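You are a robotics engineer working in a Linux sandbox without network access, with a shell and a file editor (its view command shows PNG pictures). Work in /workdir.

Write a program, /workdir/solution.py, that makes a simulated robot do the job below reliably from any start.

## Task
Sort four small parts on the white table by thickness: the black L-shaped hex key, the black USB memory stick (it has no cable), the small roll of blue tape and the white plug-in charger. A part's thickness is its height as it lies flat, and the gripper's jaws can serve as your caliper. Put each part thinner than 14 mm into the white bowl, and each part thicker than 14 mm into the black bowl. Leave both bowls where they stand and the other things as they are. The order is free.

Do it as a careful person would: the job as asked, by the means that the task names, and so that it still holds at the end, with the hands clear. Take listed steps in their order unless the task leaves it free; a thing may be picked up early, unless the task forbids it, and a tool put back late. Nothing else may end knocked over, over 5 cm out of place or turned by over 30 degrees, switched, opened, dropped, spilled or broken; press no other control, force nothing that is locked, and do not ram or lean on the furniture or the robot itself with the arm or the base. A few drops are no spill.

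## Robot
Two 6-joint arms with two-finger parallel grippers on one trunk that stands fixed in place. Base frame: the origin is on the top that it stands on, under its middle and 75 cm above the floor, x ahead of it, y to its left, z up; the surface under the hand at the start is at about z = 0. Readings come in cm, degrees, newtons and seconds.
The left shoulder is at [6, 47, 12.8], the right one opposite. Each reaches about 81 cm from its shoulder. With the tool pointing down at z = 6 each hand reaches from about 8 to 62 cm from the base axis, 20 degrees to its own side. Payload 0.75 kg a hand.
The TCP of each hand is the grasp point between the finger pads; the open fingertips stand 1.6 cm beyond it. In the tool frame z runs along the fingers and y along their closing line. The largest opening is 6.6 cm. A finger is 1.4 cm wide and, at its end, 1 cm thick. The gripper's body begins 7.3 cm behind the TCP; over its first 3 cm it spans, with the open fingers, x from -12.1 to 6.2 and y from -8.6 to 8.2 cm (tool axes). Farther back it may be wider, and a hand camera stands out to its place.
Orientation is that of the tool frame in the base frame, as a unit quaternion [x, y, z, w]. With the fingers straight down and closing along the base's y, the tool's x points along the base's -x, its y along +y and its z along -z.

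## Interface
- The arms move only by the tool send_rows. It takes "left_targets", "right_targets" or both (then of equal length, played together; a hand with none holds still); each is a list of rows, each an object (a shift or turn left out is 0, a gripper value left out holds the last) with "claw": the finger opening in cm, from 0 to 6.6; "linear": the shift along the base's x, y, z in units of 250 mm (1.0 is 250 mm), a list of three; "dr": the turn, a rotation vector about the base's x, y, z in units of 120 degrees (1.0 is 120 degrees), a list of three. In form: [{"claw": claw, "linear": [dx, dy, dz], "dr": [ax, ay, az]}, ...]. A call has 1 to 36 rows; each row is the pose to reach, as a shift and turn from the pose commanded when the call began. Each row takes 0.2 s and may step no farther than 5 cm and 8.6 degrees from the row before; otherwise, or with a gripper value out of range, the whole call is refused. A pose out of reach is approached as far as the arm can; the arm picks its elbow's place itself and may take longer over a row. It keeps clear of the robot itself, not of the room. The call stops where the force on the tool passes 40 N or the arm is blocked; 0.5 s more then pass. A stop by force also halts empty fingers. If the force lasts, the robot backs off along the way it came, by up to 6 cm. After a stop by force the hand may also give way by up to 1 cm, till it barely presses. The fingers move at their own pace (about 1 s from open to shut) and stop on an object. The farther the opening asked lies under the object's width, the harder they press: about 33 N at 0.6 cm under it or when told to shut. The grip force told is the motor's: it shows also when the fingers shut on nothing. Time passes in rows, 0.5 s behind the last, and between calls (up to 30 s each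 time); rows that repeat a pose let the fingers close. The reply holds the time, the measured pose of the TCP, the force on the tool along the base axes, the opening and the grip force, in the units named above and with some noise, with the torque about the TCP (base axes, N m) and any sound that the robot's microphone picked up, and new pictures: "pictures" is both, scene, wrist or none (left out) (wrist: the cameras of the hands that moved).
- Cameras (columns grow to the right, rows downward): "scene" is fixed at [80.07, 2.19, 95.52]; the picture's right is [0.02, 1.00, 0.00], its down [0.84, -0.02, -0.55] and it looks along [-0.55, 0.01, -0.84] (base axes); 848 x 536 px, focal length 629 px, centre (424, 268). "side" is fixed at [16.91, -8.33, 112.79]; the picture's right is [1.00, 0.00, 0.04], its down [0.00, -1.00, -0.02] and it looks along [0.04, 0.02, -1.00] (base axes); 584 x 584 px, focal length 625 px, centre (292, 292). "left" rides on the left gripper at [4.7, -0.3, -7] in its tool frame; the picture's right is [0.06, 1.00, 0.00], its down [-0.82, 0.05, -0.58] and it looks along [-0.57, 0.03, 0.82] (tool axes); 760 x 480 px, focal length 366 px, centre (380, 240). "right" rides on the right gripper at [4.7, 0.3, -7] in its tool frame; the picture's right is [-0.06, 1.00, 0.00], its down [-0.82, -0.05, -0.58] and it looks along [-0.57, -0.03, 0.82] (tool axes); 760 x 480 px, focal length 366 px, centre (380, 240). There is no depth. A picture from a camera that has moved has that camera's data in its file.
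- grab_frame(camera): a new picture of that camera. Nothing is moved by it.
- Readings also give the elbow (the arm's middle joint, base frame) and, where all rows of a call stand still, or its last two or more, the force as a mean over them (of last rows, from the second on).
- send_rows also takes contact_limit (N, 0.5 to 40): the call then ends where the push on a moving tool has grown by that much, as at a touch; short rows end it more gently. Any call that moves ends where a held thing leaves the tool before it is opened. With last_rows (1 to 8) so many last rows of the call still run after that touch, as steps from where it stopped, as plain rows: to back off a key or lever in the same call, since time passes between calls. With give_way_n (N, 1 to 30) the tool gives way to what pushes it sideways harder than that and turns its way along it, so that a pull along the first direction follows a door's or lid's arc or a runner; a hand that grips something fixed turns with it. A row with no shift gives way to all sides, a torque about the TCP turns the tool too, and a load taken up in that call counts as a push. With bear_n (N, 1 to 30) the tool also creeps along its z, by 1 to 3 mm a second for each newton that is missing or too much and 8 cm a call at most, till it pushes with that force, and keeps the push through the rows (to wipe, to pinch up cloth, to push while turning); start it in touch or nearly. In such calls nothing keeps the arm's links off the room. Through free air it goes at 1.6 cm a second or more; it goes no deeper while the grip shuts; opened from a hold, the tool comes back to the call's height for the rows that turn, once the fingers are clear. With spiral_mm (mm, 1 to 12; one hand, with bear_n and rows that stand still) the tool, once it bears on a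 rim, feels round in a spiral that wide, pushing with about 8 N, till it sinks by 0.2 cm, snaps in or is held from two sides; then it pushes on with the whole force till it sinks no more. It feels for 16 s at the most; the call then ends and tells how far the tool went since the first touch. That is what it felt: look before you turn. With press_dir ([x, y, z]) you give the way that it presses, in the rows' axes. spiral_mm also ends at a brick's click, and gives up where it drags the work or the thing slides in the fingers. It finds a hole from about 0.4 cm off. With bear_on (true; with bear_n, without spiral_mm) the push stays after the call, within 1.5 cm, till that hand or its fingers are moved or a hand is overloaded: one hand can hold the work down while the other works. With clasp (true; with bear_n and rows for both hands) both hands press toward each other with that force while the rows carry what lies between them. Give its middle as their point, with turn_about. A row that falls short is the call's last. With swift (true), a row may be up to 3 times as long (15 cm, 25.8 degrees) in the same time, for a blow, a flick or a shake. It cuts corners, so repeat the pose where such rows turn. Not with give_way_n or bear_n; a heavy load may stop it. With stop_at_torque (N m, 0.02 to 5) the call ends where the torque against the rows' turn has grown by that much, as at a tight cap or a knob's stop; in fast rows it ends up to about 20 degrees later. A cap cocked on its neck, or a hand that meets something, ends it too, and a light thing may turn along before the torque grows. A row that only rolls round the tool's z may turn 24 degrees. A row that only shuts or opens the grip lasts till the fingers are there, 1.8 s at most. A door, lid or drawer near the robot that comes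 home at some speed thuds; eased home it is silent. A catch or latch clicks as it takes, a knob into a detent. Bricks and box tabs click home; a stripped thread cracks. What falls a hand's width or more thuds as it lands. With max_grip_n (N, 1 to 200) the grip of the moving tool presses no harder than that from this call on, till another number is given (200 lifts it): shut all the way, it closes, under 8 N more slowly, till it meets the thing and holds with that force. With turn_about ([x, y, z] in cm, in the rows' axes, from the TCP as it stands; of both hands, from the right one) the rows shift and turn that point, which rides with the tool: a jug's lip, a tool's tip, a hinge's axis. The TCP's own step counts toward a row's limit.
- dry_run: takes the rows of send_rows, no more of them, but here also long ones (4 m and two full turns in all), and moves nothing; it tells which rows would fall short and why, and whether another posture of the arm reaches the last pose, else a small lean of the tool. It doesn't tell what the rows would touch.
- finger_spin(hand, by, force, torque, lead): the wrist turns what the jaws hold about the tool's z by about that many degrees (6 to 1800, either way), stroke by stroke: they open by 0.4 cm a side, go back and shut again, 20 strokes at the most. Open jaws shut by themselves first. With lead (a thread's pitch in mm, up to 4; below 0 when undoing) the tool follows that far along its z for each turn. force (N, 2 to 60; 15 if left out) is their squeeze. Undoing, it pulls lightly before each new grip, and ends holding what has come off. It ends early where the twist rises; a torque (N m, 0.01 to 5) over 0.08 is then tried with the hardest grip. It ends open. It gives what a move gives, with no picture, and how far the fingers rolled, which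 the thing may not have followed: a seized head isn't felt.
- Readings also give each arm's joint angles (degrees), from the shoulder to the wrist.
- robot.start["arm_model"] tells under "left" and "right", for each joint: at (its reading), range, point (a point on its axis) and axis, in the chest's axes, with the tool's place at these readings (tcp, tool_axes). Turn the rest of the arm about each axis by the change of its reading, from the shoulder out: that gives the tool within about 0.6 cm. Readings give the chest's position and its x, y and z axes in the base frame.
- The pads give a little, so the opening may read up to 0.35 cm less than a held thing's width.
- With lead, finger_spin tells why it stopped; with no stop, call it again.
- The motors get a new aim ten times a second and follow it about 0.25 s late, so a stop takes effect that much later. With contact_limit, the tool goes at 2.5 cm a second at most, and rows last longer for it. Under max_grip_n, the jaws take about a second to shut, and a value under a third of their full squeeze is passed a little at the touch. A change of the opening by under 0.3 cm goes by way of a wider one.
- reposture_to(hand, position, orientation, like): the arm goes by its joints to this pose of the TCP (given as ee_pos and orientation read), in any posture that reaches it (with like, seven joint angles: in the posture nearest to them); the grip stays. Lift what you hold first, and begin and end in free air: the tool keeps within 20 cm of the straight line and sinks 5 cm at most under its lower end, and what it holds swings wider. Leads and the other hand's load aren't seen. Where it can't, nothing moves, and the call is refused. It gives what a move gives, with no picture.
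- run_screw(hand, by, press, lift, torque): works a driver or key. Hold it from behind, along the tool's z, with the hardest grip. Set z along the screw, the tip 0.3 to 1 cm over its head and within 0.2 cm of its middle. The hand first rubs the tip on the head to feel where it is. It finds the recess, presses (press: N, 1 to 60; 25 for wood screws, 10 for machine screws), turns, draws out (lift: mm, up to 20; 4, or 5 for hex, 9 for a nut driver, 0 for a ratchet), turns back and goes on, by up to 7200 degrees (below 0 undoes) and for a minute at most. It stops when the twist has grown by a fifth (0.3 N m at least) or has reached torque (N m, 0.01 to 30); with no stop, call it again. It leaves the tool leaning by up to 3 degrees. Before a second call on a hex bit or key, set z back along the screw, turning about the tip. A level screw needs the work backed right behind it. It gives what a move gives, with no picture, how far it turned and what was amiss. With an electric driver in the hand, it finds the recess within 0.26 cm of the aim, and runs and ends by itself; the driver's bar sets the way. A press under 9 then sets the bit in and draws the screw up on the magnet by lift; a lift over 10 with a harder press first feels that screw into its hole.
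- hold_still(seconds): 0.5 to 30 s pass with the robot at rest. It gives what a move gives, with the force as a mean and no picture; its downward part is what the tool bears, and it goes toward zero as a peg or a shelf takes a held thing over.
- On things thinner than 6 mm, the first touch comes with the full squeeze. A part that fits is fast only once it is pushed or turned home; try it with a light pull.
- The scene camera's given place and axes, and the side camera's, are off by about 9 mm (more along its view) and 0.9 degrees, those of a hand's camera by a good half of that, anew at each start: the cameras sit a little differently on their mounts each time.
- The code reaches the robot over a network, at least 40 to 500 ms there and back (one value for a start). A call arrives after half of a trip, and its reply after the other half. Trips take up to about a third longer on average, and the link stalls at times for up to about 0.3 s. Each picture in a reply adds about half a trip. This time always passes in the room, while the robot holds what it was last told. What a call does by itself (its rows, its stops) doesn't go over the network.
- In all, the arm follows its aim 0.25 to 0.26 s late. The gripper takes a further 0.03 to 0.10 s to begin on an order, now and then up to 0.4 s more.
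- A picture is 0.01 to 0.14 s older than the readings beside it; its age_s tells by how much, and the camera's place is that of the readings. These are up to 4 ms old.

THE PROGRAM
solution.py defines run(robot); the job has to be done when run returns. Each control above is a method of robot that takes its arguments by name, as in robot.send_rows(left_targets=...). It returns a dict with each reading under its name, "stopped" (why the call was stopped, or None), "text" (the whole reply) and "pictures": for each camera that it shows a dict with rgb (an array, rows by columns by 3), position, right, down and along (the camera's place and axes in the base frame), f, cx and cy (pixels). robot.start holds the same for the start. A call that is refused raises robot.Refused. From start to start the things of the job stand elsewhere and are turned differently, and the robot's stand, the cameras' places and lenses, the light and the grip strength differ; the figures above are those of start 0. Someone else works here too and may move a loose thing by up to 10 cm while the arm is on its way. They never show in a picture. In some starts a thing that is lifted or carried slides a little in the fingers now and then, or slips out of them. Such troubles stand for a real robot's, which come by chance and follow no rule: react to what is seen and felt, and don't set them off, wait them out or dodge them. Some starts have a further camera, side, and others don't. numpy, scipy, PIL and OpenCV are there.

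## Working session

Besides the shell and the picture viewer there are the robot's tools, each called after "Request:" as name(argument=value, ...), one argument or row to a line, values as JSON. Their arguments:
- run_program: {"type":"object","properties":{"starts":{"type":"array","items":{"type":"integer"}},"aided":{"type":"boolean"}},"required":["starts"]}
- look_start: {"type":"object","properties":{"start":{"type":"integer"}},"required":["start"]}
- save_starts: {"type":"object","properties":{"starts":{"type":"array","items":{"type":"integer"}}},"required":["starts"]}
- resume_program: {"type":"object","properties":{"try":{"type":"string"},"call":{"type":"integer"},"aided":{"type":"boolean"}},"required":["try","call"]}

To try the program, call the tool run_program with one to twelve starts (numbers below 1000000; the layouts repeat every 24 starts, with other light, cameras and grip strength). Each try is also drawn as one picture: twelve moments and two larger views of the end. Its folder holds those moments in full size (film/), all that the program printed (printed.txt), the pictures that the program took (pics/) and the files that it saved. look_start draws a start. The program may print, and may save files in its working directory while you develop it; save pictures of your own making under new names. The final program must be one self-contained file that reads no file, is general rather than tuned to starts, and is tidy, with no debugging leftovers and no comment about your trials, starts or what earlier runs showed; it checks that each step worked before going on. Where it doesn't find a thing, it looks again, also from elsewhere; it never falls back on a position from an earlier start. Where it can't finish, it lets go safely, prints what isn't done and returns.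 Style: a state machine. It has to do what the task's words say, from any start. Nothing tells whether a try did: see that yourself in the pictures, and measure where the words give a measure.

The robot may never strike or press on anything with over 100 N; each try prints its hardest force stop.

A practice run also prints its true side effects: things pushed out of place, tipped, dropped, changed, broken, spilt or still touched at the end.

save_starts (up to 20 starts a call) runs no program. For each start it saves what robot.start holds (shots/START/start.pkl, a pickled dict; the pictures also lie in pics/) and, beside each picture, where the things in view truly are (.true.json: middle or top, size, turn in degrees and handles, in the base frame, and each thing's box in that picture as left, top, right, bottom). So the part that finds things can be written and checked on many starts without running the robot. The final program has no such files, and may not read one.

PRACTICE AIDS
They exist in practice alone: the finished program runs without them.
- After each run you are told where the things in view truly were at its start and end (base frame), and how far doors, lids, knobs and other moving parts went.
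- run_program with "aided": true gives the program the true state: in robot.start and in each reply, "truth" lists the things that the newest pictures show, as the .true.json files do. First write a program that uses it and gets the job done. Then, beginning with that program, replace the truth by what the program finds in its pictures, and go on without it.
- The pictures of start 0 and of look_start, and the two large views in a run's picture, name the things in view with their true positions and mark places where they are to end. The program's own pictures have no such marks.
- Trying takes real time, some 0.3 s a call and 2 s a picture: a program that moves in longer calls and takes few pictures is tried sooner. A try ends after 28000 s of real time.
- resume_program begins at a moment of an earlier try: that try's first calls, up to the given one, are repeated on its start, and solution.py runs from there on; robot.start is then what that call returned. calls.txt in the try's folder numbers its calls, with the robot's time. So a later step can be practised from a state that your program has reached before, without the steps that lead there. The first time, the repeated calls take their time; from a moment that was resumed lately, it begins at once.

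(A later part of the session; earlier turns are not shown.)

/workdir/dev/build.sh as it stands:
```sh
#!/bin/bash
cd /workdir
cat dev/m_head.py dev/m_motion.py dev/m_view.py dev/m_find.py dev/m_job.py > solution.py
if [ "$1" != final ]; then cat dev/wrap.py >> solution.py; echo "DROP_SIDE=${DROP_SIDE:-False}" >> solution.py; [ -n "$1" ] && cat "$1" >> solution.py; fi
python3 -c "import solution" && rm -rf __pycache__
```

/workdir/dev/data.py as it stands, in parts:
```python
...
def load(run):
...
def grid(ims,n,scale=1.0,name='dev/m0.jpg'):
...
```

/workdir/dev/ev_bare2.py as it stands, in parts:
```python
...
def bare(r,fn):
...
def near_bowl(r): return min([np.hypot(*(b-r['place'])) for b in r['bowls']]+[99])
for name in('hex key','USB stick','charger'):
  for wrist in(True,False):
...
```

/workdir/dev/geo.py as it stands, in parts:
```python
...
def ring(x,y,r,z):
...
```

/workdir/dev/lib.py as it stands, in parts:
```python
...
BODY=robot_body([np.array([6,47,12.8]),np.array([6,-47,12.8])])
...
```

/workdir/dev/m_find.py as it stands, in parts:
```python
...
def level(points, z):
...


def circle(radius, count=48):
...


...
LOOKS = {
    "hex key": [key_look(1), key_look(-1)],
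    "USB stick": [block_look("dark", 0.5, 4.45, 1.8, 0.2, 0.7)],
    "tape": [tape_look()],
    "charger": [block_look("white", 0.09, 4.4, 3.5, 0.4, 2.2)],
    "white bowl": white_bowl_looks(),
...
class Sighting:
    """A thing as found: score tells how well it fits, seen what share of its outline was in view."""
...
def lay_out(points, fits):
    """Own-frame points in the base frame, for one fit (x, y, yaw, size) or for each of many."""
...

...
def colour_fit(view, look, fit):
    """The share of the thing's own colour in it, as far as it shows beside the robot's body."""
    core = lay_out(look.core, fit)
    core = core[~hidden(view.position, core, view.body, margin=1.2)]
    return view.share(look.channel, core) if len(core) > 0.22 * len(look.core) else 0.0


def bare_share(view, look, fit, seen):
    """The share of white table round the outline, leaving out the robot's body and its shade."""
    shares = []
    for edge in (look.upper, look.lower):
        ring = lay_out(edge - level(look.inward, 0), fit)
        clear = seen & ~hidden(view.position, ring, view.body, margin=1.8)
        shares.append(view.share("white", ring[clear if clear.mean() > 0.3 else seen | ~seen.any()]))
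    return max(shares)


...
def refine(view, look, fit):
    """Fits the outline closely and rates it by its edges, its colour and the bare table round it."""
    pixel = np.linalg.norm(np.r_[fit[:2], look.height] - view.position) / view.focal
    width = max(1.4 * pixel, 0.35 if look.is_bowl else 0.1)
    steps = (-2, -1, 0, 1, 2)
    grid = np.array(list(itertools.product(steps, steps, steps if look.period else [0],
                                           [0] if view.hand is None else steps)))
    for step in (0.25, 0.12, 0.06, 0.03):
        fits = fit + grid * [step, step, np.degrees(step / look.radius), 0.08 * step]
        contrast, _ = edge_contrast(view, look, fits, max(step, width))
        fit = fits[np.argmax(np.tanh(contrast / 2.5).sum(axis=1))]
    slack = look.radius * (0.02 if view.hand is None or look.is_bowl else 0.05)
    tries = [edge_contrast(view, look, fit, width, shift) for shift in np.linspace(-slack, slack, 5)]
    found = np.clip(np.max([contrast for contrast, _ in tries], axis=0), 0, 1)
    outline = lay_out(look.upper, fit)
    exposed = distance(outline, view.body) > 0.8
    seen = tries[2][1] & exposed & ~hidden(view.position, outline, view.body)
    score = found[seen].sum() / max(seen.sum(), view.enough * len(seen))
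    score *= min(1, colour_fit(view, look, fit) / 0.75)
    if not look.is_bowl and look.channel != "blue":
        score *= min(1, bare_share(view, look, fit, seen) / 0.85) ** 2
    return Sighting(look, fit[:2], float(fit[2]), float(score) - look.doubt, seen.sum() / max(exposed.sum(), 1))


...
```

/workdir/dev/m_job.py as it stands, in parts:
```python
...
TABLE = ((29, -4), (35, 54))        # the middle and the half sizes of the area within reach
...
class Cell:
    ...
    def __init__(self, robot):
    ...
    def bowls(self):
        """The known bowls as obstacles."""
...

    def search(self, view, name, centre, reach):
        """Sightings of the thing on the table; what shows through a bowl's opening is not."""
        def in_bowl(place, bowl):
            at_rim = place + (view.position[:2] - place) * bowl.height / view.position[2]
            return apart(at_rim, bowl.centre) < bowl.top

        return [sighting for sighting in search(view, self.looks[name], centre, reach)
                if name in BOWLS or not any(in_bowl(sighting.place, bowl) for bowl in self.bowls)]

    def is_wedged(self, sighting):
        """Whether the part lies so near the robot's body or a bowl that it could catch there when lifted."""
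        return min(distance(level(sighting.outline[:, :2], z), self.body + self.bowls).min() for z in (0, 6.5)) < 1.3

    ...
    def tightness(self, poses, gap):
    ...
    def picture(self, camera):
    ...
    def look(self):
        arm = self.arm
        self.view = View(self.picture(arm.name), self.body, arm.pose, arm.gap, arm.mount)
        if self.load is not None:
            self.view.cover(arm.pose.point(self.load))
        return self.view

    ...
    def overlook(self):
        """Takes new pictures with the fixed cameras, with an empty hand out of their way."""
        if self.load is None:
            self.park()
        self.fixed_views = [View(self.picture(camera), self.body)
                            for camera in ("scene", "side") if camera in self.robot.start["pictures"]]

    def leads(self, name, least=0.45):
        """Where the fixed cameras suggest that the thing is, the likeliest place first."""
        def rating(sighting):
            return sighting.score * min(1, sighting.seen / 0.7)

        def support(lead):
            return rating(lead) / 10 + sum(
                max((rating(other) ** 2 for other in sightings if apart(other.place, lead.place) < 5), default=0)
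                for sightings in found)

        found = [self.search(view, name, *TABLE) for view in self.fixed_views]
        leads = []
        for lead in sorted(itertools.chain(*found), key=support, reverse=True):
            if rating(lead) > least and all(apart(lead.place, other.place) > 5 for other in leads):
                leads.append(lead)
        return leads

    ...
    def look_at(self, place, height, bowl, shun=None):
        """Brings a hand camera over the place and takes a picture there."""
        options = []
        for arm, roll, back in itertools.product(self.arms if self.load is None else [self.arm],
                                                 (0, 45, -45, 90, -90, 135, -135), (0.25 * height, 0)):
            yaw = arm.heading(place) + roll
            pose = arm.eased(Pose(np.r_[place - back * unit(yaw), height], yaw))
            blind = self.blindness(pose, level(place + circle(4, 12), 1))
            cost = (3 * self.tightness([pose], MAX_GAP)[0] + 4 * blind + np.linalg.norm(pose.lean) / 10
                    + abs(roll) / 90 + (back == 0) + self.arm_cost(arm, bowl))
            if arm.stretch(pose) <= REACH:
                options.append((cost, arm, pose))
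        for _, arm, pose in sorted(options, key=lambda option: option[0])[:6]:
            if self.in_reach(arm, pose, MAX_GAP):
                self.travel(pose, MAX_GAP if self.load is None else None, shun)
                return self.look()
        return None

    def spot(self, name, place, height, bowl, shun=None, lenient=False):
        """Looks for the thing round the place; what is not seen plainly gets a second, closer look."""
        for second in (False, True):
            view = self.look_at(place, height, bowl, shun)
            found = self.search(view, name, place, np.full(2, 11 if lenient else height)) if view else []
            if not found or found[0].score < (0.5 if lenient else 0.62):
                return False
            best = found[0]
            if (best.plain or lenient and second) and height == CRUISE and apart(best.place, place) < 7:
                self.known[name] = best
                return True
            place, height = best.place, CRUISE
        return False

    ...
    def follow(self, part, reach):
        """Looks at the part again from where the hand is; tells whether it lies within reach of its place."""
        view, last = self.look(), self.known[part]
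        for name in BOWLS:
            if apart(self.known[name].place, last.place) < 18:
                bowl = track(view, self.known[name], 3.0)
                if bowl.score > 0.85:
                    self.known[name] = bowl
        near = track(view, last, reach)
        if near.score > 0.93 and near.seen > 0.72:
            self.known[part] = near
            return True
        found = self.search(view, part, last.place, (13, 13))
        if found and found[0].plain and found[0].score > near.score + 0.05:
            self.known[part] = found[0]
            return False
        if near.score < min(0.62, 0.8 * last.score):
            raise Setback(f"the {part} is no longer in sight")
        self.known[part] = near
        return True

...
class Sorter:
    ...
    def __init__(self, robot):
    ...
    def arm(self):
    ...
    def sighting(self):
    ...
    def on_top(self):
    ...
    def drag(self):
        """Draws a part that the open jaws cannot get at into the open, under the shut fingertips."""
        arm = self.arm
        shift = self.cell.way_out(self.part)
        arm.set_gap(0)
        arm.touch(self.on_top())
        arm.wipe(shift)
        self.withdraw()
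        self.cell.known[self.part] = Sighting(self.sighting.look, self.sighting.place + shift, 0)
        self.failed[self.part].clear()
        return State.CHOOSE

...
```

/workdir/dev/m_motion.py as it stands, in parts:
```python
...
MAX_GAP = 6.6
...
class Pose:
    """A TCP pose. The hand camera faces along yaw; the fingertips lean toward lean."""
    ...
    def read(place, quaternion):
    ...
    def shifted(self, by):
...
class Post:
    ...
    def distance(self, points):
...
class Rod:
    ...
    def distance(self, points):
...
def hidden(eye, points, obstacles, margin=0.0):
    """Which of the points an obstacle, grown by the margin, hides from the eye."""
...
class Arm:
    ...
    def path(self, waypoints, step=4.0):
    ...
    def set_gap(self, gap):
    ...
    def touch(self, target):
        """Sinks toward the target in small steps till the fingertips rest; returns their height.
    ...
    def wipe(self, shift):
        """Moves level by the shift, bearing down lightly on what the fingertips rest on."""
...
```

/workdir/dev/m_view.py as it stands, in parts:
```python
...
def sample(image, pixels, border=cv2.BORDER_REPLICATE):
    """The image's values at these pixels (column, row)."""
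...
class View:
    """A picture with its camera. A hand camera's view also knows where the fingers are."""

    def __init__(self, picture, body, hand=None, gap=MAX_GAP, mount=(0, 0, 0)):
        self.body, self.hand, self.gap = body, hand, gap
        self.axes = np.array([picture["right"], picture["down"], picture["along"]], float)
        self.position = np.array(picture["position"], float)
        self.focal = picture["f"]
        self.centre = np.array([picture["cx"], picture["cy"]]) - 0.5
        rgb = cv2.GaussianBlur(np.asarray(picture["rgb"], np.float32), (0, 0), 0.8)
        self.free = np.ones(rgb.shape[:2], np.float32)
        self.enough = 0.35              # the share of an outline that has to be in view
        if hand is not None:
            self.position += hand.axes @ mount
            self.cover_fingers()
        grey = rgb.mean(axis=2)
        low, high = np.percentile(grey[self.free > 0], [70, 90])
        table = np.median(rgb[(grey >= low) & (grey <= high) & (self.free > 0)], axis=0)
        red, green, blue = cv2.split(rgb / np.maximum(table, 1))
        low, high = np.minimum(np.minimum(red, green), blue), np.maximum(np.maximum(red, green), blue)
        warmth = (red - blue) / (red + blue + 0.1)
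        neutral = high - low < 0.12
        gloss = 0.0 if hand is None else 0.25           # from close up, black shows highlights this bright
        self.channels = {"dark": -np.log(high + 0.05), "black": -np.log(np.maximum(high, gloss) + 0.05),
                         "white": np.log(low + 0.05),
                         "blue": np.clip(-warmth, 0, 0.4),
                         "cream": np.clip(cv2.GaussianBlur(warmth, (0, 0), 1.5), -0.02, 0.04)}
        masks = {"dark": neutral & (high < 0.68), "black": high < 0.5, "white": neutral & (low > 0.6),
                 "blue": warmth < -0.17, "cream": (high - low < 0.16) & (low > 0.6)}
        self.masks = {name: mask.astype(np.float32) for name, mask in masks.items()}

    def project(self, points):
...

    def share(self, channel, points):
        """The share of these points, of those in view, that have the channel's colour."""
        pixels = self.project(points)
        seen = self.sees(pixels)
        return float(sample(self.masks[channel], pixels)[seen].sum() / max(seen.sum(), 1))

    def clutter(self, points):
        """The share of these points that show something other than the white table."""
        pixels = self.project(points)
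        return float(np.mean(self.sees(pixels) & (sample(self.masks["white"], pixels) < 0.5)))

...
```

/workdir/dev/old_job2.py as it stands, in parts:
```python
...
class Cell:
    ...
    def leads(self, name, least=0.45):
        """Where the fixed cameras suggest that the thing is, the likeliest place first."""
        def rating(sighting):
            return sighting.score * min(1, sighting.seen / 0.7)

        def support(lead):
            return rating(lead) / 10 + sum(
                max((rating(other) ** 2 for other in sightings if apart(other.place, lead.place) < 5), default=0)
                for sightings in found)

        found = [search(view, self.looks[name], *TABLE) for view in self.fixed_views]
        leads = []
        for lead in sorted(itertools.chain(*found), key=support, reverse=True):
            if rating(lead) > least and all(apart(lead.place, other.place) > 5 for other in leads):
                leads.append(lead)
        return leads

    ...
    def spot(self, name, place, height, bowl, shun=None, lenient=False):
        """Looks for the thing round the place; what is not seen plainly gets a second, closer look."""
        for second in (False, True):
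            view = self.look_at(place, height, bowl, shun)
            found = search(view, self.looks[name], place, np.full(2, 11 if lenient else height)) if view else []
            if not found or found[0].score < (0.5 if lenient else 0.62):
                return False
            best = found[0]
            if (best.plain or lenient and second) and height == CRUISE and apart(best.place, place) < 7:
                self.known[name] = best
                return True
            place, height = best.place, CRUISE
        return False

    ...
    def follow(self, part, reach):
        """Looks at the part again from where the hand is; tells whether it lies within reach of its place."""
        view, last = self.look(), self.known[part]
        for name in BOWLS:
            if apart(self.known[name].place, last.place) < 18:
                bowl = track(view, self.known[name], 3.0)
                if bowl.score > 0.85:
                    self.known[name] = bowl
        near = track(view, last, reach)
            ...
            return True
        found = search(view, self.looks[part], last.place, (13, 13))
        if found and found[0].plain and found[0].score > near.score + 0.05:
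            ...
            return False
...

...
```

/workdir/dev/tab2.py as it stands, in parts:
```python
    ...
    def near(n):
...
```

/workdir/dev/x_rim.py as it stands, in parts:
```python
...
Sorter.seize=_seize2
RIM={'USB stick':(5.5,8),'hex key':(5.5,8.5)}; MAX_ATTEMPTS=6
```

View /workdir/dev/m0.jpg

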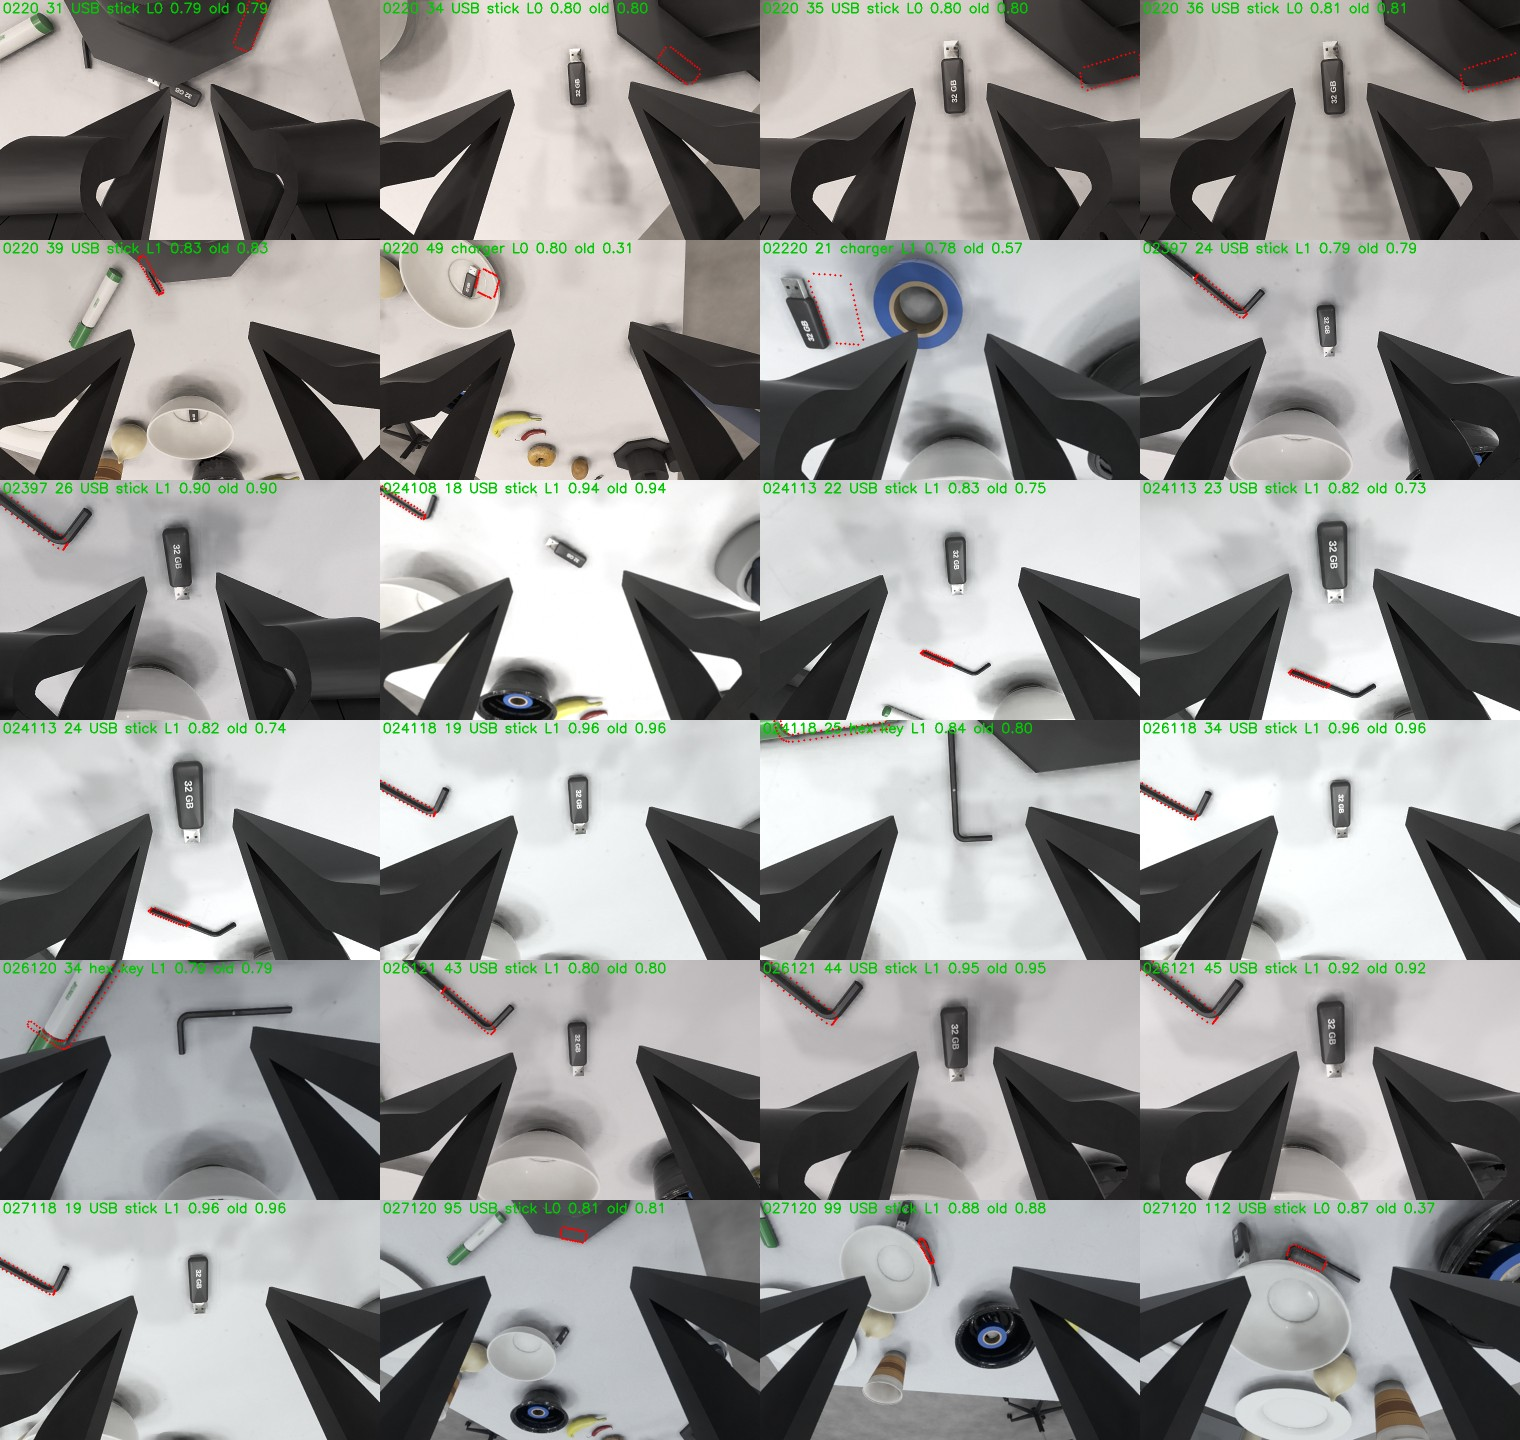

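```bash
cd /workdir; cat > /tmp/t3.py <<'EOF'
import sys; sys.path.insert(0,'dev')
src=open('dev/ev_bare2.py').read().split("for name in(")[0]; exec(src)
from lib import *
for name in('hex key','USB stick'):
    C=np.concatenate([r['core'] for r in R if r['name']==name and r['wrist'] and r['err']<2.5 and r['score']>.95 and r['seen']>.95])
    print(name,np.percentile(C,[5,25,50,75,95]).round(2))
for name in('hex key','USB stick','charger'):
    C=np.concatenate([r['rings'][0][0][r['rings'][0][2]] for r in R if r['name']==name and r['wrist'] and r['err']<2.5 and r['score']>.9 and 6<near_bowl(r)<13])
    print(name,'ring',np.percentile(C,[1,5,25,50,75,95]).round(2))
fn=lambda l,h,r:(h-l<.12)&(l>.3); best={}
for r in R:
    if r['name']=='hex key' and r['wrist'] and r['err']<3 and r['z']<1.3 and abs((r['dyaw']+90)%180-90)<12 and 6<near_bowl(r)<13:
        s=r['score']*min(1,bare(r,fn)/.85)**2; k=(r['run'],r['i'])
        if s>best.get(k,(0,))[0]: best[k]=(s,r)
ims=[]
for k,(s,r) in [b for b in best.items() if b[1][0]<.8][::2]:
        e=load(r['run'])[r['i']]; v=View(e['pic'],BODY,Pose.read(*e['pose']),e['gap'],e['mount'])
        look=LOOKS[r['name']][r['li']]
        im=e['pic']['rgb'][...,::-1].copy()
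        for q in v.project(Sighting(look,r['place'],r['yaw']).outline): cv2.circle(im,tuple(np.round(np.clip(q,-99,999)).astype(int).tolist()),1,(0,0,255),-1)
        cv2.putText(im,'%s %d %.2f raw %.2f'%(r['run'][:3]+r['run'][9:],r['i'],s,r['score']),(5,25),0,.9,(0,200,0),2); ims.append(im)
print(len(ims)); grid(ims[:12],4,.5)
EOF
OMP_NUM_THREADS=1 python3 /tmp/t3.py
```

```text
hex key [0.21 0.29 0.36 0.43 0.5 ]
USB stick [0.24 0.31 0.37 0.43 0.52]
hex key ring [0.46 0.51 0.65 0.86 0.94 0.98]
USB stick ring [0.23 0.41 0.67 0.82 0.91 0.98]
charger ring [0.09 0.16 0.37 0.61 0.78 0.92]
15
```

View /workdir/dev/m0.jpg

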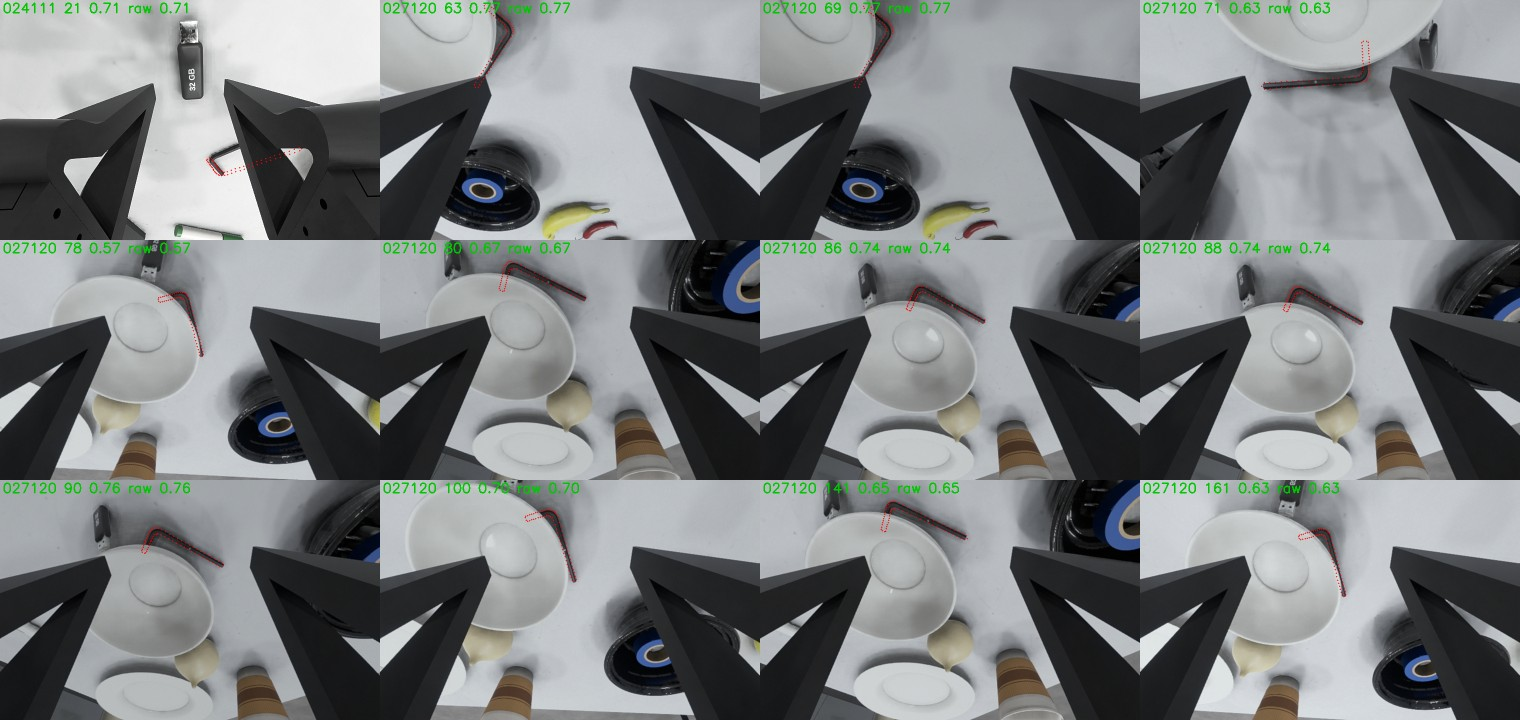

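```bash
cd /workdir/dev; cp m_job.py old_job3.py; cp m_find.py old_find3.py; cp m_view.py old_view3.py; python3 - <<'EOF'
def sub(f,a,b,n=1):
    s=open(f).read(); assert s.count(a)==n,(f,a,s.count(a)); open(f,'w').write(s.replace(a,b))
sub('m_view.py','''    def __init__(self, picture, body, hand=None, gap=MAX_GAP, mount=(0, 0, 0)):
        self.body, self.hand, self.gap = body, hand, gap
''','''    def __init__(self, picture, body, hand=None, gap=MAX_GAP, mount=(0, 0, 0), bowls=()):
        self.body, self.bowls, self.hand, self.gap = body, list(bowls), hand, gap
''')
sub('m_view.py','''        gloss = 0.0 if hand is None else 0.25           # from close up, black shows highlights this bright
''','''        # From close up, black shows highlights this bright, and the table shade this deep.
        gloss, shade = (0.0, 0.6) if hand is None else (0.25, 0.45)
''')
sub('m_view.py','''"blue": warmth < -0.17, "cream": (high - low < 0.16) & (low > 0.6)}''','''"blue": warmth < -0.17, "cream": (high - low < 0.16) & (low > 0.6),
                 "table": neutral & (low > shade)}''')
sub('m_view.py','''sample(self.masks["white"], pixels) < 0.5''','''sample(self.masks["table"], pixels) < 0.5''')
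sub('m_view.py','''    def share(self, channel, points):''','''    def screens(self, look):
        """What may hide a thing: the robot's body and, for a part on the table, the bowls."""
        return self.body if look.is_bowl else self.body + self.bowls

    def share(self, channel, points):''')
sub('m_find.py','''as far as it shows beside the robot's body."""''','''as far as it shows beside what may hide it."""''')
sub('m_find.py','hidden(view.position, core, view.body, margin=1.2)','hidden(view.position, core, view.screens(look), margin=1.2)')
sub('m_find.py',"leaving out the robot's body and its shade.","leaving out the screens and their shade.")
sub('m_find.py','hidden(view.position, ring, view.body, margin=1.8)','hidden(view.position, ring, view.screens(look), margin=1.8)')
sub('m_find.py','view.share("white", ring[','view.share("table", ring[')
sub('m_find.py','''    outline = lay_out(look.upper, fit)
    exposed = distance(outline, view.body) > 0.8
    seen = tries[2][1] & exposed & ~hidden(view.position, outline, view.body)''','''    outline, screens = lay_out(look.upper, fit), view.screens(look)
    exposed = distance(outline, screens) > 0.8
    seen = tries[2][1] & exposed & ~hidden(view.position, outline, screens)''')
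s=open('m_job.py').read()
a=s.index('    def search(self, view'); b=s.index('    def is_wedged')
s=s[:a]+s[b:]
s=s.replace('self.search(view, name, *TABLE)','search(view, self.looks[name], *TABLE)')
s=s.replace('self.search(view, name, place, np.full','search(view, self.looks[name], place, np.full')
s=s.replace('self.search(view, part, last.place','search(view, self.looks[part], last.place')
open('m_job.py','w').write(s)
sub('m_job.py','arm.pose, arm.gap, arm.mount)','arm.pose, arm.gap, arm.mount, self.bowls)')
sub('m_job.py','[View(self.picture(camera), self.body)\n','[View(self.picture(camera), self.body, bowls=self.bowls)\n')
sub('m_job.py','''        if near.score < min(0.62, 0.8 * last.score):''','''        if near.score < min(0.62, 0.8 * last.score) * np.clip(near.seen / view.enough, 0.5, 1):''')
sub('m_job.py','''        arm.set_gap(0)
        arm.touch(self.on_top())
        arm.wipe(shift)''','''        behind = 0.14 * (self.sighting.look.height < 0.5)        # a shaft is raked from behind
        arm.set_gap(0)
        arm.touch(self.on_top().shifted([*-behind * shift, 0]))
        arm.wipe(shift)''')
sub('m_job.py','level(place + circle(4, 12), 1))\n            cost = (3 * self.tightness([pose], MAX_GAP)[0] + 4 * blind','level(place + circle(3, 12), 1))\n            cost = (3 * self.tightness([pose], MAX_GAP)[0] + 5 * blind')
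EOF
cd ..; grep -n "self.search" dev/m_job.py; sed -i "s/RIM={'USB stick':(5.5,8),'hex key':(5.5,8.5)}; MAX_ATTEMPTS=6/RIM={'charger':(7,9),'USB stick':(5.5,8),'hex key':(5.5,8.5)}; MAX_ATTEMPTS=6\n_places=Cell.places_to_search\nCell.places_to_search=lambda self,name: (p for p in _places(self,name) if p[1]==CRUISE) if name in self.known else ()/" dev/x_rim.py; tail -4 dev/x_rim.py; dev/build.sh dev/x_rim.py
```

```text
Sorter.seize=_seize2
RIM={'charger':(7,9),'USB stick':(5.5,8),'hex key':(5.5,8.5)}; MAX_ATTEMPTS=6
_places=Cell.places_to_search
Cell.places_to_search=lambda self,name: (p for p in _places(self,name) if p[1]==CRUISE) if name in self.known else ()
```

Request:
run_program(
  starts=[120,121,122,118],
  aided=true,
)

```text
start 120: the program ran to its end; ended at 420 s after 354 calls; force stops 0; side effects: none; picture: runs/028_start120/film.png
truly, at the start (base frame, cm): usb stick middle [12.7, -24.9, 0.5], turned -52.0 degrees; cereal bowl middle [32.3, -24.8, 3.4], turned -9.0 degrees; usb charger middle [22.4, -5.9, 1.2], turned -150.0 degrees; takeout bowl middle [46.2, -4.1, 3.5], turned 100.0 degrees; insulating tape middle [5.9, -12.7, 1.0], turned -40.0 degrees; hex key middle [17.6, -36.8, 0.3], turned -45.0 degrees; potato middle [29.9, 45.9, 2.6], turned 70.0 degrees; raisin bagel middle [41.0, 34.3, 1.9]; marker pen middle [25.7, -48.0, 0.9], turned 0.0 degrees; onion middle [46.7, -30.0, 3.9], turned 10.0 degrees; wide usb plug middle [24.6, 58.8, 0.3], turned -140.0 degrees; dinner plate middle [53.7, -50.0, 1.3], turned 0.0 degrees; chilli middle [40.9, 22.8, 0.9], turned 0.0 degrees; long usb cable middle [53.8, 67.0, 0.2]; paper cup middle [60.7, -28.0, 5.6], turned 0.0 degrees; cross screwdriver middle [31.0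, 76.0, 1.5], turned 8.0 degrees
truly, at the end (base frame, cm): usb stick middle [32.4, -25.3, 1.3], turned -126.0 degrees; cereal bowl middle [32.6, -25.3, 3.4], turned -9.0 degrees; usb charger middle [48.7, -2.2, 1.6], turned 49.0 degrees; takeout bowl middle [47.6, -4.1, 3.5], turned 102.0 degrees; insulating tape middle [48.2, -3.7, 3.8], turned -60.0 degrees; hex key middle [30.1, -29.0, 0.3], turned -38.0 degrees; potato middle [29.9, 45.9, 2.6], turned 70.0 degrees; marker pen middle [25.7, -48.0, 0.9], turned 0.0 degrees; wide usb plug middle [24.6, 58.8, 0.3], turned -140.0 degrees; raisin bagel middle [41.0, 34.3, 1.9]; onion middle [46.7, -30.0, 3.9], turned 10.0 degrees; dinner plate middle [53.7, -50.0, 1.3], turned 0.0 degrees; chilli middle [40.9, 22.8, 0.9], turned 0.0 degrees; cross screwdriver middle [31.0, 76.0, 1.5], turned 8.0 degrees; long usb cable middle [53.8, 67.0, 0.2]; paper cup middle [60.7, -28.0, 5.6], turned 0.0 degrees
charger: 23 mm thick, for the black bowl
harness put charger at [36.4 -5. ] r 9.9
seize: dropped by the harness
the charger does not show in the black bowl
tape: 19 mm thick, for the black bowl
USB stick: 9 mm thick, for the white bowl
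harness put USB stick at [ 28.  -16.7] r 8.5
seize: dropped by the harness
the USB stick does not show in the white bowl
hex key: 5 mm thick, for the white bowl
harness put hex key at [ 29.9 -32.4] r 8.3
seize: dropped by the harness
find: the hex key was not found
find: the hex key was not found
find: the hex key was not found
find: the hex key was not found
find: the hex key was not found
not done: hex key
cpu 49 pics 58

start 121: the program ran to its end; ended at 463 s after 359 calls; force stops 0; side effects: none; picture: runs/028_start121/film.png
truly, at the start (base frame, cm): usb stick middle [27.0, -16.5, 0.5], turned 18.0 degrees; cereal bowl middle [43.2, -17.1, 3.4], turned -176.0 degrees; usb charger middle [27.0, 15.6, 1.2], turned -70.0 degrees; takeout bowl middle [42.4, 7.6, 3.5], turned 83.0 degrees; insulating tape middle [18.9, 2.3, 1.0], turned 136.0 degrees; hex key middle [23.3, -27.9, 0.3], turned 55.0 degrees; marker pen middle [36.0, -38.0, 0.9], turned 0.0 degrees; onion middle [57.0, -20.0, 3.9], turned 10.0 degrees; banana middle [44.5, 24.2, 1.6]; chilli middle [40.9, 32.8, 0.9], turned 0.0 degrees; paper cup middle [71.0, -18.0, 5.6], turned 0.0 degrees; dinner plate middle [64.0, -40.0, 1.3], turned 0.0 degrees
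truly, at the end (base frame, cm): usb stick middle [43.9, -14.0, 1.3], turned 37.0 degrees; cereal bowl middle [43.7, -14.2, 3.4], turned -169.0 degrees; usb charger middle [41.2, 9.4, 3.5], turned 128.0 degrees; takeout bowl middle [42.4, 7.6, 3.5], turned 83.0 degrees; insulating tape middle [42.7, 8.4, 1.4], turned 159.0 degrees; hex key middle [42.9, -15.6, 3.1], turned -19.0 degrees; potato middle [29.9, 55.9, 2.6], turned 70.0 degrees; raisin bagel middle [41.0, 44.3, 1.9]; marker pen middle [36.0, -38.0, 0.9], turned 0.0 degrees; chilli middle [40.9, 32.8, 0.9], turned 0.0 degrees; banana middle [44.5, 24.2, 1.6]; dinner plate middle [64.0, -40.0, 1.3], turned 0.0 degrees
charger: 24 mm thick, for the black bowl
harness put charger at [32.2  9.2] r 9.9
seize: dropped by the harness
tape: 19 mm thick, for the black bowl
USB stick: 8 mm thick, for the white bowl
harness put USB stick at [ 42.2 -23.7] r 7.7
seize: dropped by the harness
the USB stick does not show in the white bowl
hex key: 5 mm thick, for the white bowl
harness put hex key at [ 42.4 -22.7] r 8.4
seize: dropped by the harness
the hex key does not show in the white bowl
all four parts are sorted
cpu 47 pics 52

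start 122: the program ran to its end; ended at 493 s after 380 calls; force stops 0; side effects: white bowl was pushed out of place; picture: runs/028_start122/film.png
truly, at the start (base frame, cm): usb stick middle [11.8, -1.9, 0.5], turned 73.0 degrees; cereal bowl middle [24.9, -14.2, 3.4], turned 73.0 degrees; usb charger middle [13.5, 18.6, 1.2], turned -159.0 degrees; takeout bowl middle [40.2, 8.3, 3.5], turned -3.0 degrees; insulating tape middle [10.5, 7.3, 1.0], turned -120.0 degrees; hex key middle [10.5, -19.4, 0.3], turned -91.0 degrees; onion middle [49.2, -20.0, 3.9], turned 10.0 degrees; banana middle [44.5, 24.2, 1.6]; chilli middle [40.9, 32.8, 0.9], turned 0.0 degrees; paper cup middle [63.2, -18.0, 5.6], turned 0.0 degrees; marker pen middle [28.2, -38.0, 0.9], turned 0.0 degrees; raisin bagel middle [41.0, 44.3, 1.9]; dinner plate middle [56.2, -40.0, 1.3], turned 0.0 degrees
truly, at the end (base frame, cm): usb stick middle [38.8, -29.6, 2.7], turned -148.0 degrees; cereal bowl middle [40.6, -29.3, 3.4], turned 87.0 degrees; usb charger middle [39.6, 9.2, 1.6], turned 135.0 degrees; takeout bowl middle [40.2, 8.3, 3.5], turned -3.0 degrees; insulating tape middle [40.2, 8.5, 3.8], turned -79.0 degrees; hex key middle [42.1, -29.0, 2.8], turned -141.0 degrees; potato middle [29.9, 55.9, 2.6], turned 70.0 degrees; raisin bagel middle [41.0, 44.3, 1.9]; marker pen middle [28.2, -38.0, 0.9], turned 0.0 degrees; chilli middle [40.9, 32.8, 0.9], turned 0.0 degrees; wide usb plug middle [24.6, 68.8, 0.3], turned -140.0 degrees; banana middle [44.5, 24.2, 1.6]; dinner plate middle [56.3, -40.1, 1.3], turned 0.0 degrees; onion middle [49.2, -20.0, 3.9], turned 10.0 degrees
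charger: 24 mm thick, for the black bowl
harness put charger at [31.1  4.1] r 10.0
seize: dropped by the harness
the charger does not show in the black bowl
tape: 19 mm thick, for the black bowl
USB stick: 9 mm thick, for the white bowl
harness put USB stick at [ 21.3 -22.9] r 8.0
seize: dropped by the harness
the USB stick does not show in the white bowl
approach: the USB stick is no longer in sight
approach: the USB stick is no longer in sight
hex key: 5 mm thick, for the white bowl
harness put hex key at [ 16.6 -17.5] r 6.7
seize: dropped by the harness
the hex key does not show in the white bowl
all four parts are sorted
cpu 60 pics 58

start 118: the program ran to its end; ended at 452 s after 351 calls; force stops 0; side effects: black bowl was pushed out of place; picture: runs/028_start118/film.png
truly, at the start (base frame, cm): usb stick middle [8.8, -20.9, 0.5], turned 41.0 degrees; cereal bowl middle [35.0, -20.1, 3.4], turned 178.0 degrees; usb charger middle [19.5, 3.8, 1.2], turned -90.0 degrees; takeout bowl middle [42.5, 1.0, 3.5], turned 17.0 degrees; insulating tape middle [12.4, -4.9, 1.0], turned -134.0 degrees; hex key middle [15.9, -36.1, 0.3], turned 86.0 degrees; raisin bagel middle [41.0, 39.3, 1.9]; potato middle [29.9, 50.9, 2.6], turned 70.0 degrees; marker pen middle [28.0, -43.0, 0.9], turned 0.0 degrees; onion middle [49.0, -25.0, 3.9], turned 10.0 degrees; dinner plate middle [56.0, -45.0, 1.3], turned 0.0 degrees; chilli middle [40.9, 27.8, 0.9], turned 0.0 degrees; wide usb plug middle [24.6, 63.8, 0.3], turned -140.0 degrees; paper cup middle [63.0, -23.0, 5.6], turned 0.0 degrees; banana middle [44.5, 19.2, 1.6]; long usb cable middle [53.8, 72.0, 0.2]
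truly, at the end (base frame, cm): usb stick middle [36.4, -19.9, 1.3], turned 35.0 degrees; cereal bowl middle [35.8, -19.9, 3.4], turned -179.0 degrees; usb charger middle [40.0, -5.4, 1.7], turned 51.0 degrees; takeout bowl middle [40.3, -5.5, 3.6], turned 19.0 degrees; insulating tape middle [40.6, -6.0, 3.9], turned -151.0 degrees; hex key middle [35.4, -21.0, 2.7], turned 135.0 degrees; potato middle [29.9, 50.9, 2.6], turned 70.0 degrees; marker pen middle [28.0, -43.0, 0.9], turned 0.0 degrees; raisin bagel middle [41.0, 39.3, 1.9]; wide usb plug middle [24.6, 63.8, 0.3], turned -140.0 degrees; chilli middle [40.9, 27.8, 0.9], turned 0.0 degrees; dinner plate middle [56.0, -45.0, 1.3], turned 0.0 degrees; onion middle [49.0, -25.0, 3.9], turned 10.0 degrees; banana middle [44.5, 19.2, 1.6]; long usb cable middle [53.8, 72.0, 0.2]
charger: 23 mm thick, for the black bowl
harness put charger at [33.7  4. ] r 9.8
seize: dropped by the harness
the charger does not show in the black bowl
tape: 18 mm thick, for the black bowl
USB stick: 8 mm thick, for the white bowl
harness put USB stick at [ 26.9 -21.4] r 8.4
seize: dropped by the harness
the USB stick does not show in the white bowl
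hex key: 5 mm thick, for the white bowl
harness put hex key at [ 30.9 -26.9] r 8.5
seize: dropped by the harness
the hex key does not show in the white bowl
all four parts are sorted
cpu 41 pics 46
```

```bash
cd /workdir; cat dev/mv.py; python3 dev/mv.py 028_start122 028_start118 028_start121 028_start120
```

```text
from lib import *
for run in sys.argv[1:]:
    L=load(run); last={}
    for e in L:
        for n in ('hex key','usb stick','insulating tape','usb charger','cereal bowl','takeout bowl','marker pen'):
            t=e['truth'].get(n)
            if not t: continue
            c=np.array(t['centre'])
            if n in last and np.linalg.norm(c-last[n][0])>(1.5 if 'bowl' in n or 'marker' in n else 2.5) and c[2]<(4 if 'bowl' in n else 1.25) and last[n][0][2]<4: print(run,'p%d'%e['i'],e['tag'],e['part'],':',n,last[n][0][:2],'%.0f'%last[n][1],'->',c[:2],'%.0f'%t['yaw'])
            last[n]=(c,t['yaw'])
028_start122 p10 confirm charger : usb charger [13.4 18.8] -159 -> [30.6  4.8] -160
028_start122 p27 confirm USB stick : usb stick [11.8 -2.1] 73 -> [ 21.8 -22.6] -31
028_start122 p37 confirm hex key : hex key [ 10.5 -19.4] -91 -> [ 17.1 -14.7] -79
028_start122 p44 carry hex key : cereal bowl [ 25. -14.] 73 -> [ 31.8 -21.1] 73
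028_start122 p47 carry hex key : cereal bowl [ 31.8 -21.1] 73 -> [ 39.4 -27.6] 77
028_start122 p48 carry hex key : cereal bowl [ 39.4 -27.6] 77 -> [ 40.6 -29.3] 87
028_start118 p6 find charger : takeout bowl [42.5  1. ] 17 -> [36.  -0.8] 17
028_start118 p10 confirm charger : usb charger [19.4  4.2] -90 -> [35.2  5. ] -19
028_start118 p10 confirm charger : takeout bowl [36.  -0.8] 17 -> [40.1 -5.5] 18
028_start118 p28 confirm USB stick : usb stick [  8.8 -21.2] 41 -> [ 26.  -22.4] 11
028_start118 p37 confirm hex key : hex key [ 15.9 -36.1] 86 -> [ 30.8 -29.8] 164
028_start121 p10 confirm charger : usb charger [26.8 15.9] -70 -> [31.7  9.3] 176
028_start121 p19 approach USB stick : usb stick [ 27.  -16.5] 18 -> [ 33.3 -11.4] 20
028_start121 p23 confirm USB stick : usb stick [ 33.2 -11.5] 20 -> [ 43.  -23.1] 69
028_start121 p23 confirm USB stick : cereal bowl [ 43.2 -17.1] -176 -> [ 43.7 -14.2] -169
028_start121 p33 confirm hex key : hex key [ 23.3 -27.9] 55 -> [ 42.5 -21.1] -17
028_start120 p10 confirm charger : usb charger [22.3 -6.2] -150 -> [38.1 -5. ] 18
028_start120 p50 find hex key : hex key [ 17.6 -36.8] -45 -> [ 30.1 -29. ] -38
```

```bash
cd /workdir; awk '/p37 wrist/{f=1} f' runs/028_start122/trace.txt | grep -v dry | head -90 | cut -c1-150;  OMP_NUM_THREADS=1 python3 dev/show.py 028_start122 42,43,44,45,47,48
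```

```text
    p37 wrist white bowl: [L1 0.99 s0.85 e[-0.6, -1.4]] [L0 0.77 s0.84 e[-0.4, -1.2]]
    p37 inbowl dark 0.0
CHOOSE hex key #277 t354
FIND hex key #277 t354
      #279 t356 r [7.65, -22.95, 16.42] g6.58 F[2.0, 14.0, 3.0] 
    p38 wrist hex key: [L0 0.99 s1.00 e[-0.6, -2.7]] [L1 0.73 s1.00 e[4.3, -6.3]]
      #282 t360 r [13.69, -22.14, 16.55] g6.58 F[-4.0, -9.0, -3.0] 
    p39 wrist hex key: [L0 0.99 s1.00 e[-0.7, -1.7]] [L1 0.79 s1.00 e[4.5, -5.4]]
APPROACH hex key #283 t360
      #285 t367 r [10.12, -22.01, 9.55] g6.58 F[0.0, 2.0, 6.0] 
    p40 track creamB: [0.33 s0.69 d[0.9, 0.4]]
    p40 track dark: [0.99 s1.00 d[1.3, -1.4]]
      #288 t372 r [10.13, -22.33, 16.02] g6.58 F[1.0, 1.0, -10.0] 
      #289 t376 r [16.22, -28.47, 13.44] g6.58 F[-4.0, -0.0, 8.0] 
      #290 t377 r [16.3, -28.47, 9.7] g6.58 F[-3.0, -1.0, 9.0] 
    p41 track creamB: [0.63 s0.52 d[1.1, 0.4]]
    p41 track dark: [0.42 s1.00 d[0.1, 0.7]]
    p41 wrist hex key: [L0 0.97 s1.00 e[0.2, 0.6]] [L1 0.95 s0.74 e[4.3, 0.8]]
      #292 t383 r [16.32, -28.52, 9.55] g2.91 F[-4.0, 2.0, 4.0] 
      #294 t385 r [16.2, -28.64, 16.05] g2.91 F[4.0, 2.0, -9.0] 
      #295 t388 r [15.04, -8.29, 9.32] g6.57 F[1.0, 5.0, 6.0] 
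    p42 track creamB: [0.36 s0.12 d[-0.5, 0.2]]
    p42 track dark: [0.92 s0.49 d[-0.6, -1.3]]
    p42 wrist hex key: [L1 0.80 s0.57 e[-0.5, 0.2]] [L1 0.70 s1.00 e[4.1, 0.2]]
      #297 t392 r [14.23, -10.64, 3.53] g2.89 F[2.0, 19.0, -5.0] 
    p43 track creamB: [0.00 s0.06 d[0.2, 0.1]]
    p43 track dark: [1.00 s0.40 d[0.4, -0.3]]
    p43 wrist hex key: [L0 0.89 s0.65 e[3.9, 4.0]] [L0 0.85 s0.71 e[4.0, 3.4]]
    grasp right pt[-3.5, 0.0] roll21 tilt(-35, 0) gap2.8 cost6.9
STRADDLE hex key #298 t392
      #299 t394 r [14.7, -11.14, 2.85] g2.89 F[2.0, 20.0, -4.0] 
      #300 t395 r [14.99, -11.51, 2.26] g2.89 F[3.0, 19.0, -4.0] 
      #301 t396 r [15.03, -11.57, 2.12] g2.89 F[2.0, 17.0, -4.0] 
      #302 t397 r [15.07, -11.5, 1.98] g2.89 F[2.0, 16.0, -1.0] 
      #303 t398 r [15.08, -11.54, 1.93] g2.93 F[1.0, 19.0, 3.0] 
      #304 t399 r [15.09, -11.55, 1.93] g2.94 F[2.0, 17.0, 6.0] 
      #305 t400 r [15.09, -11.56, 1.92] g2.94 F[1.0, 19.0, 7.0] 
      #306 t401 r [15.1, -11.56, 1.92] g2.94 F[1.0, 15.0, 12.0] 
      #307 t402 r [15.1, -11.57, 1.92] g2.94 F[-1.0, 13.0, 15.0] 
      #308 t403 r [15.1, -11.57, 1.92] g2.95 F[-1.0, 12.0, 16.0] 
      #309 t404 r [15.1, -11.57, 1.92] g2.94 F[0.0, 18.0, 11.0] 
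      #310 t405 r [15.09, -11.57, 1.92] g2.92 F[1.0, 13.0, 8.0] 
      #311 t406 r [15.09, -11.57, 1.93] g2.91 F[-1.0, 3.0, 3.0] 
      #312 t407 r [15.09, -11.58, 1.93] g2.91 F[-2.0, 6.0, 1.0] 
SEIZE hex key #312 t407
      #313 t408 r [15.28, -11.7, 1.97] g0.41 F[-1.0, -4.0, 0.0] 
      #314 t411 r [16.27, -5.5, 3.01] g0.38 F[-5.0, -24.0, -0.0] 
      #315 t413 r [16.23, -5.69, 4.76] g0.43 F[-1.0, -5.0, -9.0] 
CARRY hex key #315 t413
      #317 t415 r [16.3, -5.11, 14.63] g0.39 F[-1.0, -3.0, -9.0] 
      #318 t418 r [22.22, -18.8, 15.99] g0.39 F[7.0, 14.0, 3.0] 
    p44 wrist white bowl: 
    p46 fixed white bowl: [L1 0.74 s1.00 e[-1.1, -0.1]] [L1 0.59 s1.00 e[0.7, -0.5]]
    p46 fixed white bowl: [L1 0.89 s1.00 e[0.4, -0.3]] [L0 0.82 s1.00 e[0.4, -0.6]]
      #323 t421 r [29.2, -24.21, 16.02] g0.39 F[4.0, 6.0, -1.0] 
    p47 wrist white bowl: [L1 0.99 s0.40 e[-1.7, -0.7]]
      #326 t423 r [34.18, -30.46, 16.04] g0.39 F[5.0, 4.0, -2.0] 
    p48 wrist white bowl: [L0 0.84 s0.32 e[-0.4, -0.2]] [L1 0.81 s0.35 e[-0.9, -0.3]]
RELEASE hex key #327 t423
      #329 t425 r [42.01, -27.19, 14.9] g0.43 F[-15.0, -8.0, -5.0] 
      #330 t426 r [42.32, -27.16, 11.45] g0.43 F[2.0, 2.0, 6.0] 
      #331 t428 r [42.6, -27.22, 9.21] g0.42 F[3.0, 2.0, 8.0] 
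      #332 t429 r [42.56, -27.27, 8.81] g2.46 F[-5.0, -2.0, 2.0] 
      #333 t430 r [42.41, -27.32, 14.88] g2.46 F[-1.0, -0.0, -10.0] 
CONFIRM hex key #333 t430
      #335 t432 r [36.45, -31.46, 16.01] g6.58 F[14.0, 8.0, 4.0] 
    p49 wrist white bowl: [L1 0.97 s0.83 e[-1.1, -0.3]] [L1 0.97 s0.83 e[-1.1, -0.2]]
    p49 inbowl dark 9.2
CHOOSE hex key #336 t432
FIND USB stick #336 t432
      #338 t435 r [18.54, -28.45, 16.45] g6.58 F[9.0, 10.0, 3.0] 
    p50 wrist USB stick: [L0 1.00 s1.00 e[-1.1, -1.0]] [L1 0.76 s1.00 e[-1.5, -1.7]]
APPROACH USB stick #339 t435
      #341 t439 r [22.05, -24.64, 10.35] g6.58 F[0.0, 2.0, 7.0] 
    p51 track dark: [1.00 s1.00 d[0.7, 0.4]]
      #343 t442 r [20.98, -22.99, 5.98] g4.08 F[2.0, 0.0, 7.0] 
    p52 track dark: [0.99 s1.00 d[0.4, -0.3]]
    grasp right pt[0.0, 0.0] roll86 tilt(0, 0) gap4.1 cost0.7
STRADDLE USB stick #344 t442
      #345 t443 r [21.04, -22.98, 5.3] g4.08 F[-0.0, 2.0, 7.0] 
      #346 t444 r [21.15, -23.12, 4.59] g4.08 F[-1.0, 1.0, 7.0] 
      #347 t445 r [21.21, -23.17, 3.84] g4.08 F[1.0, 2.0, 7.0] 
      #348 t446 r [21.26, -23.15, 3.16] g4.08 F[1.0, 3.0, 8.0] 
      #349 t447 r [21.28, -23.07, 2.44] g4.08 F[1.0, 2.0, 7.0] 
      #350 t448 r [21.26, -23.11, 2.23] g4.08 F[1.0, 2.0, 6.0] 
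      #351 t449 r [21.23, -23.14, 1.89] g4.08 F[1.0, 3.0, 8.0] 
      #352 t450 r [21.27, -23.12, 1.66] g4.08 F[1.0, 3.0, 6.0] 
      #353 t451 r [21.28, -23.12, 1.63] g4.12 F[2.0, 3.0, 19.0] 
      #354 t452 r [21.27, -23.13, 1.63] g4.11 F[3.0, 2.0, 16.0] 
      #355 t453 r [21.27, -23.13, 1.63] g4.09 F[3.0, 2.0, 9.0] 
```

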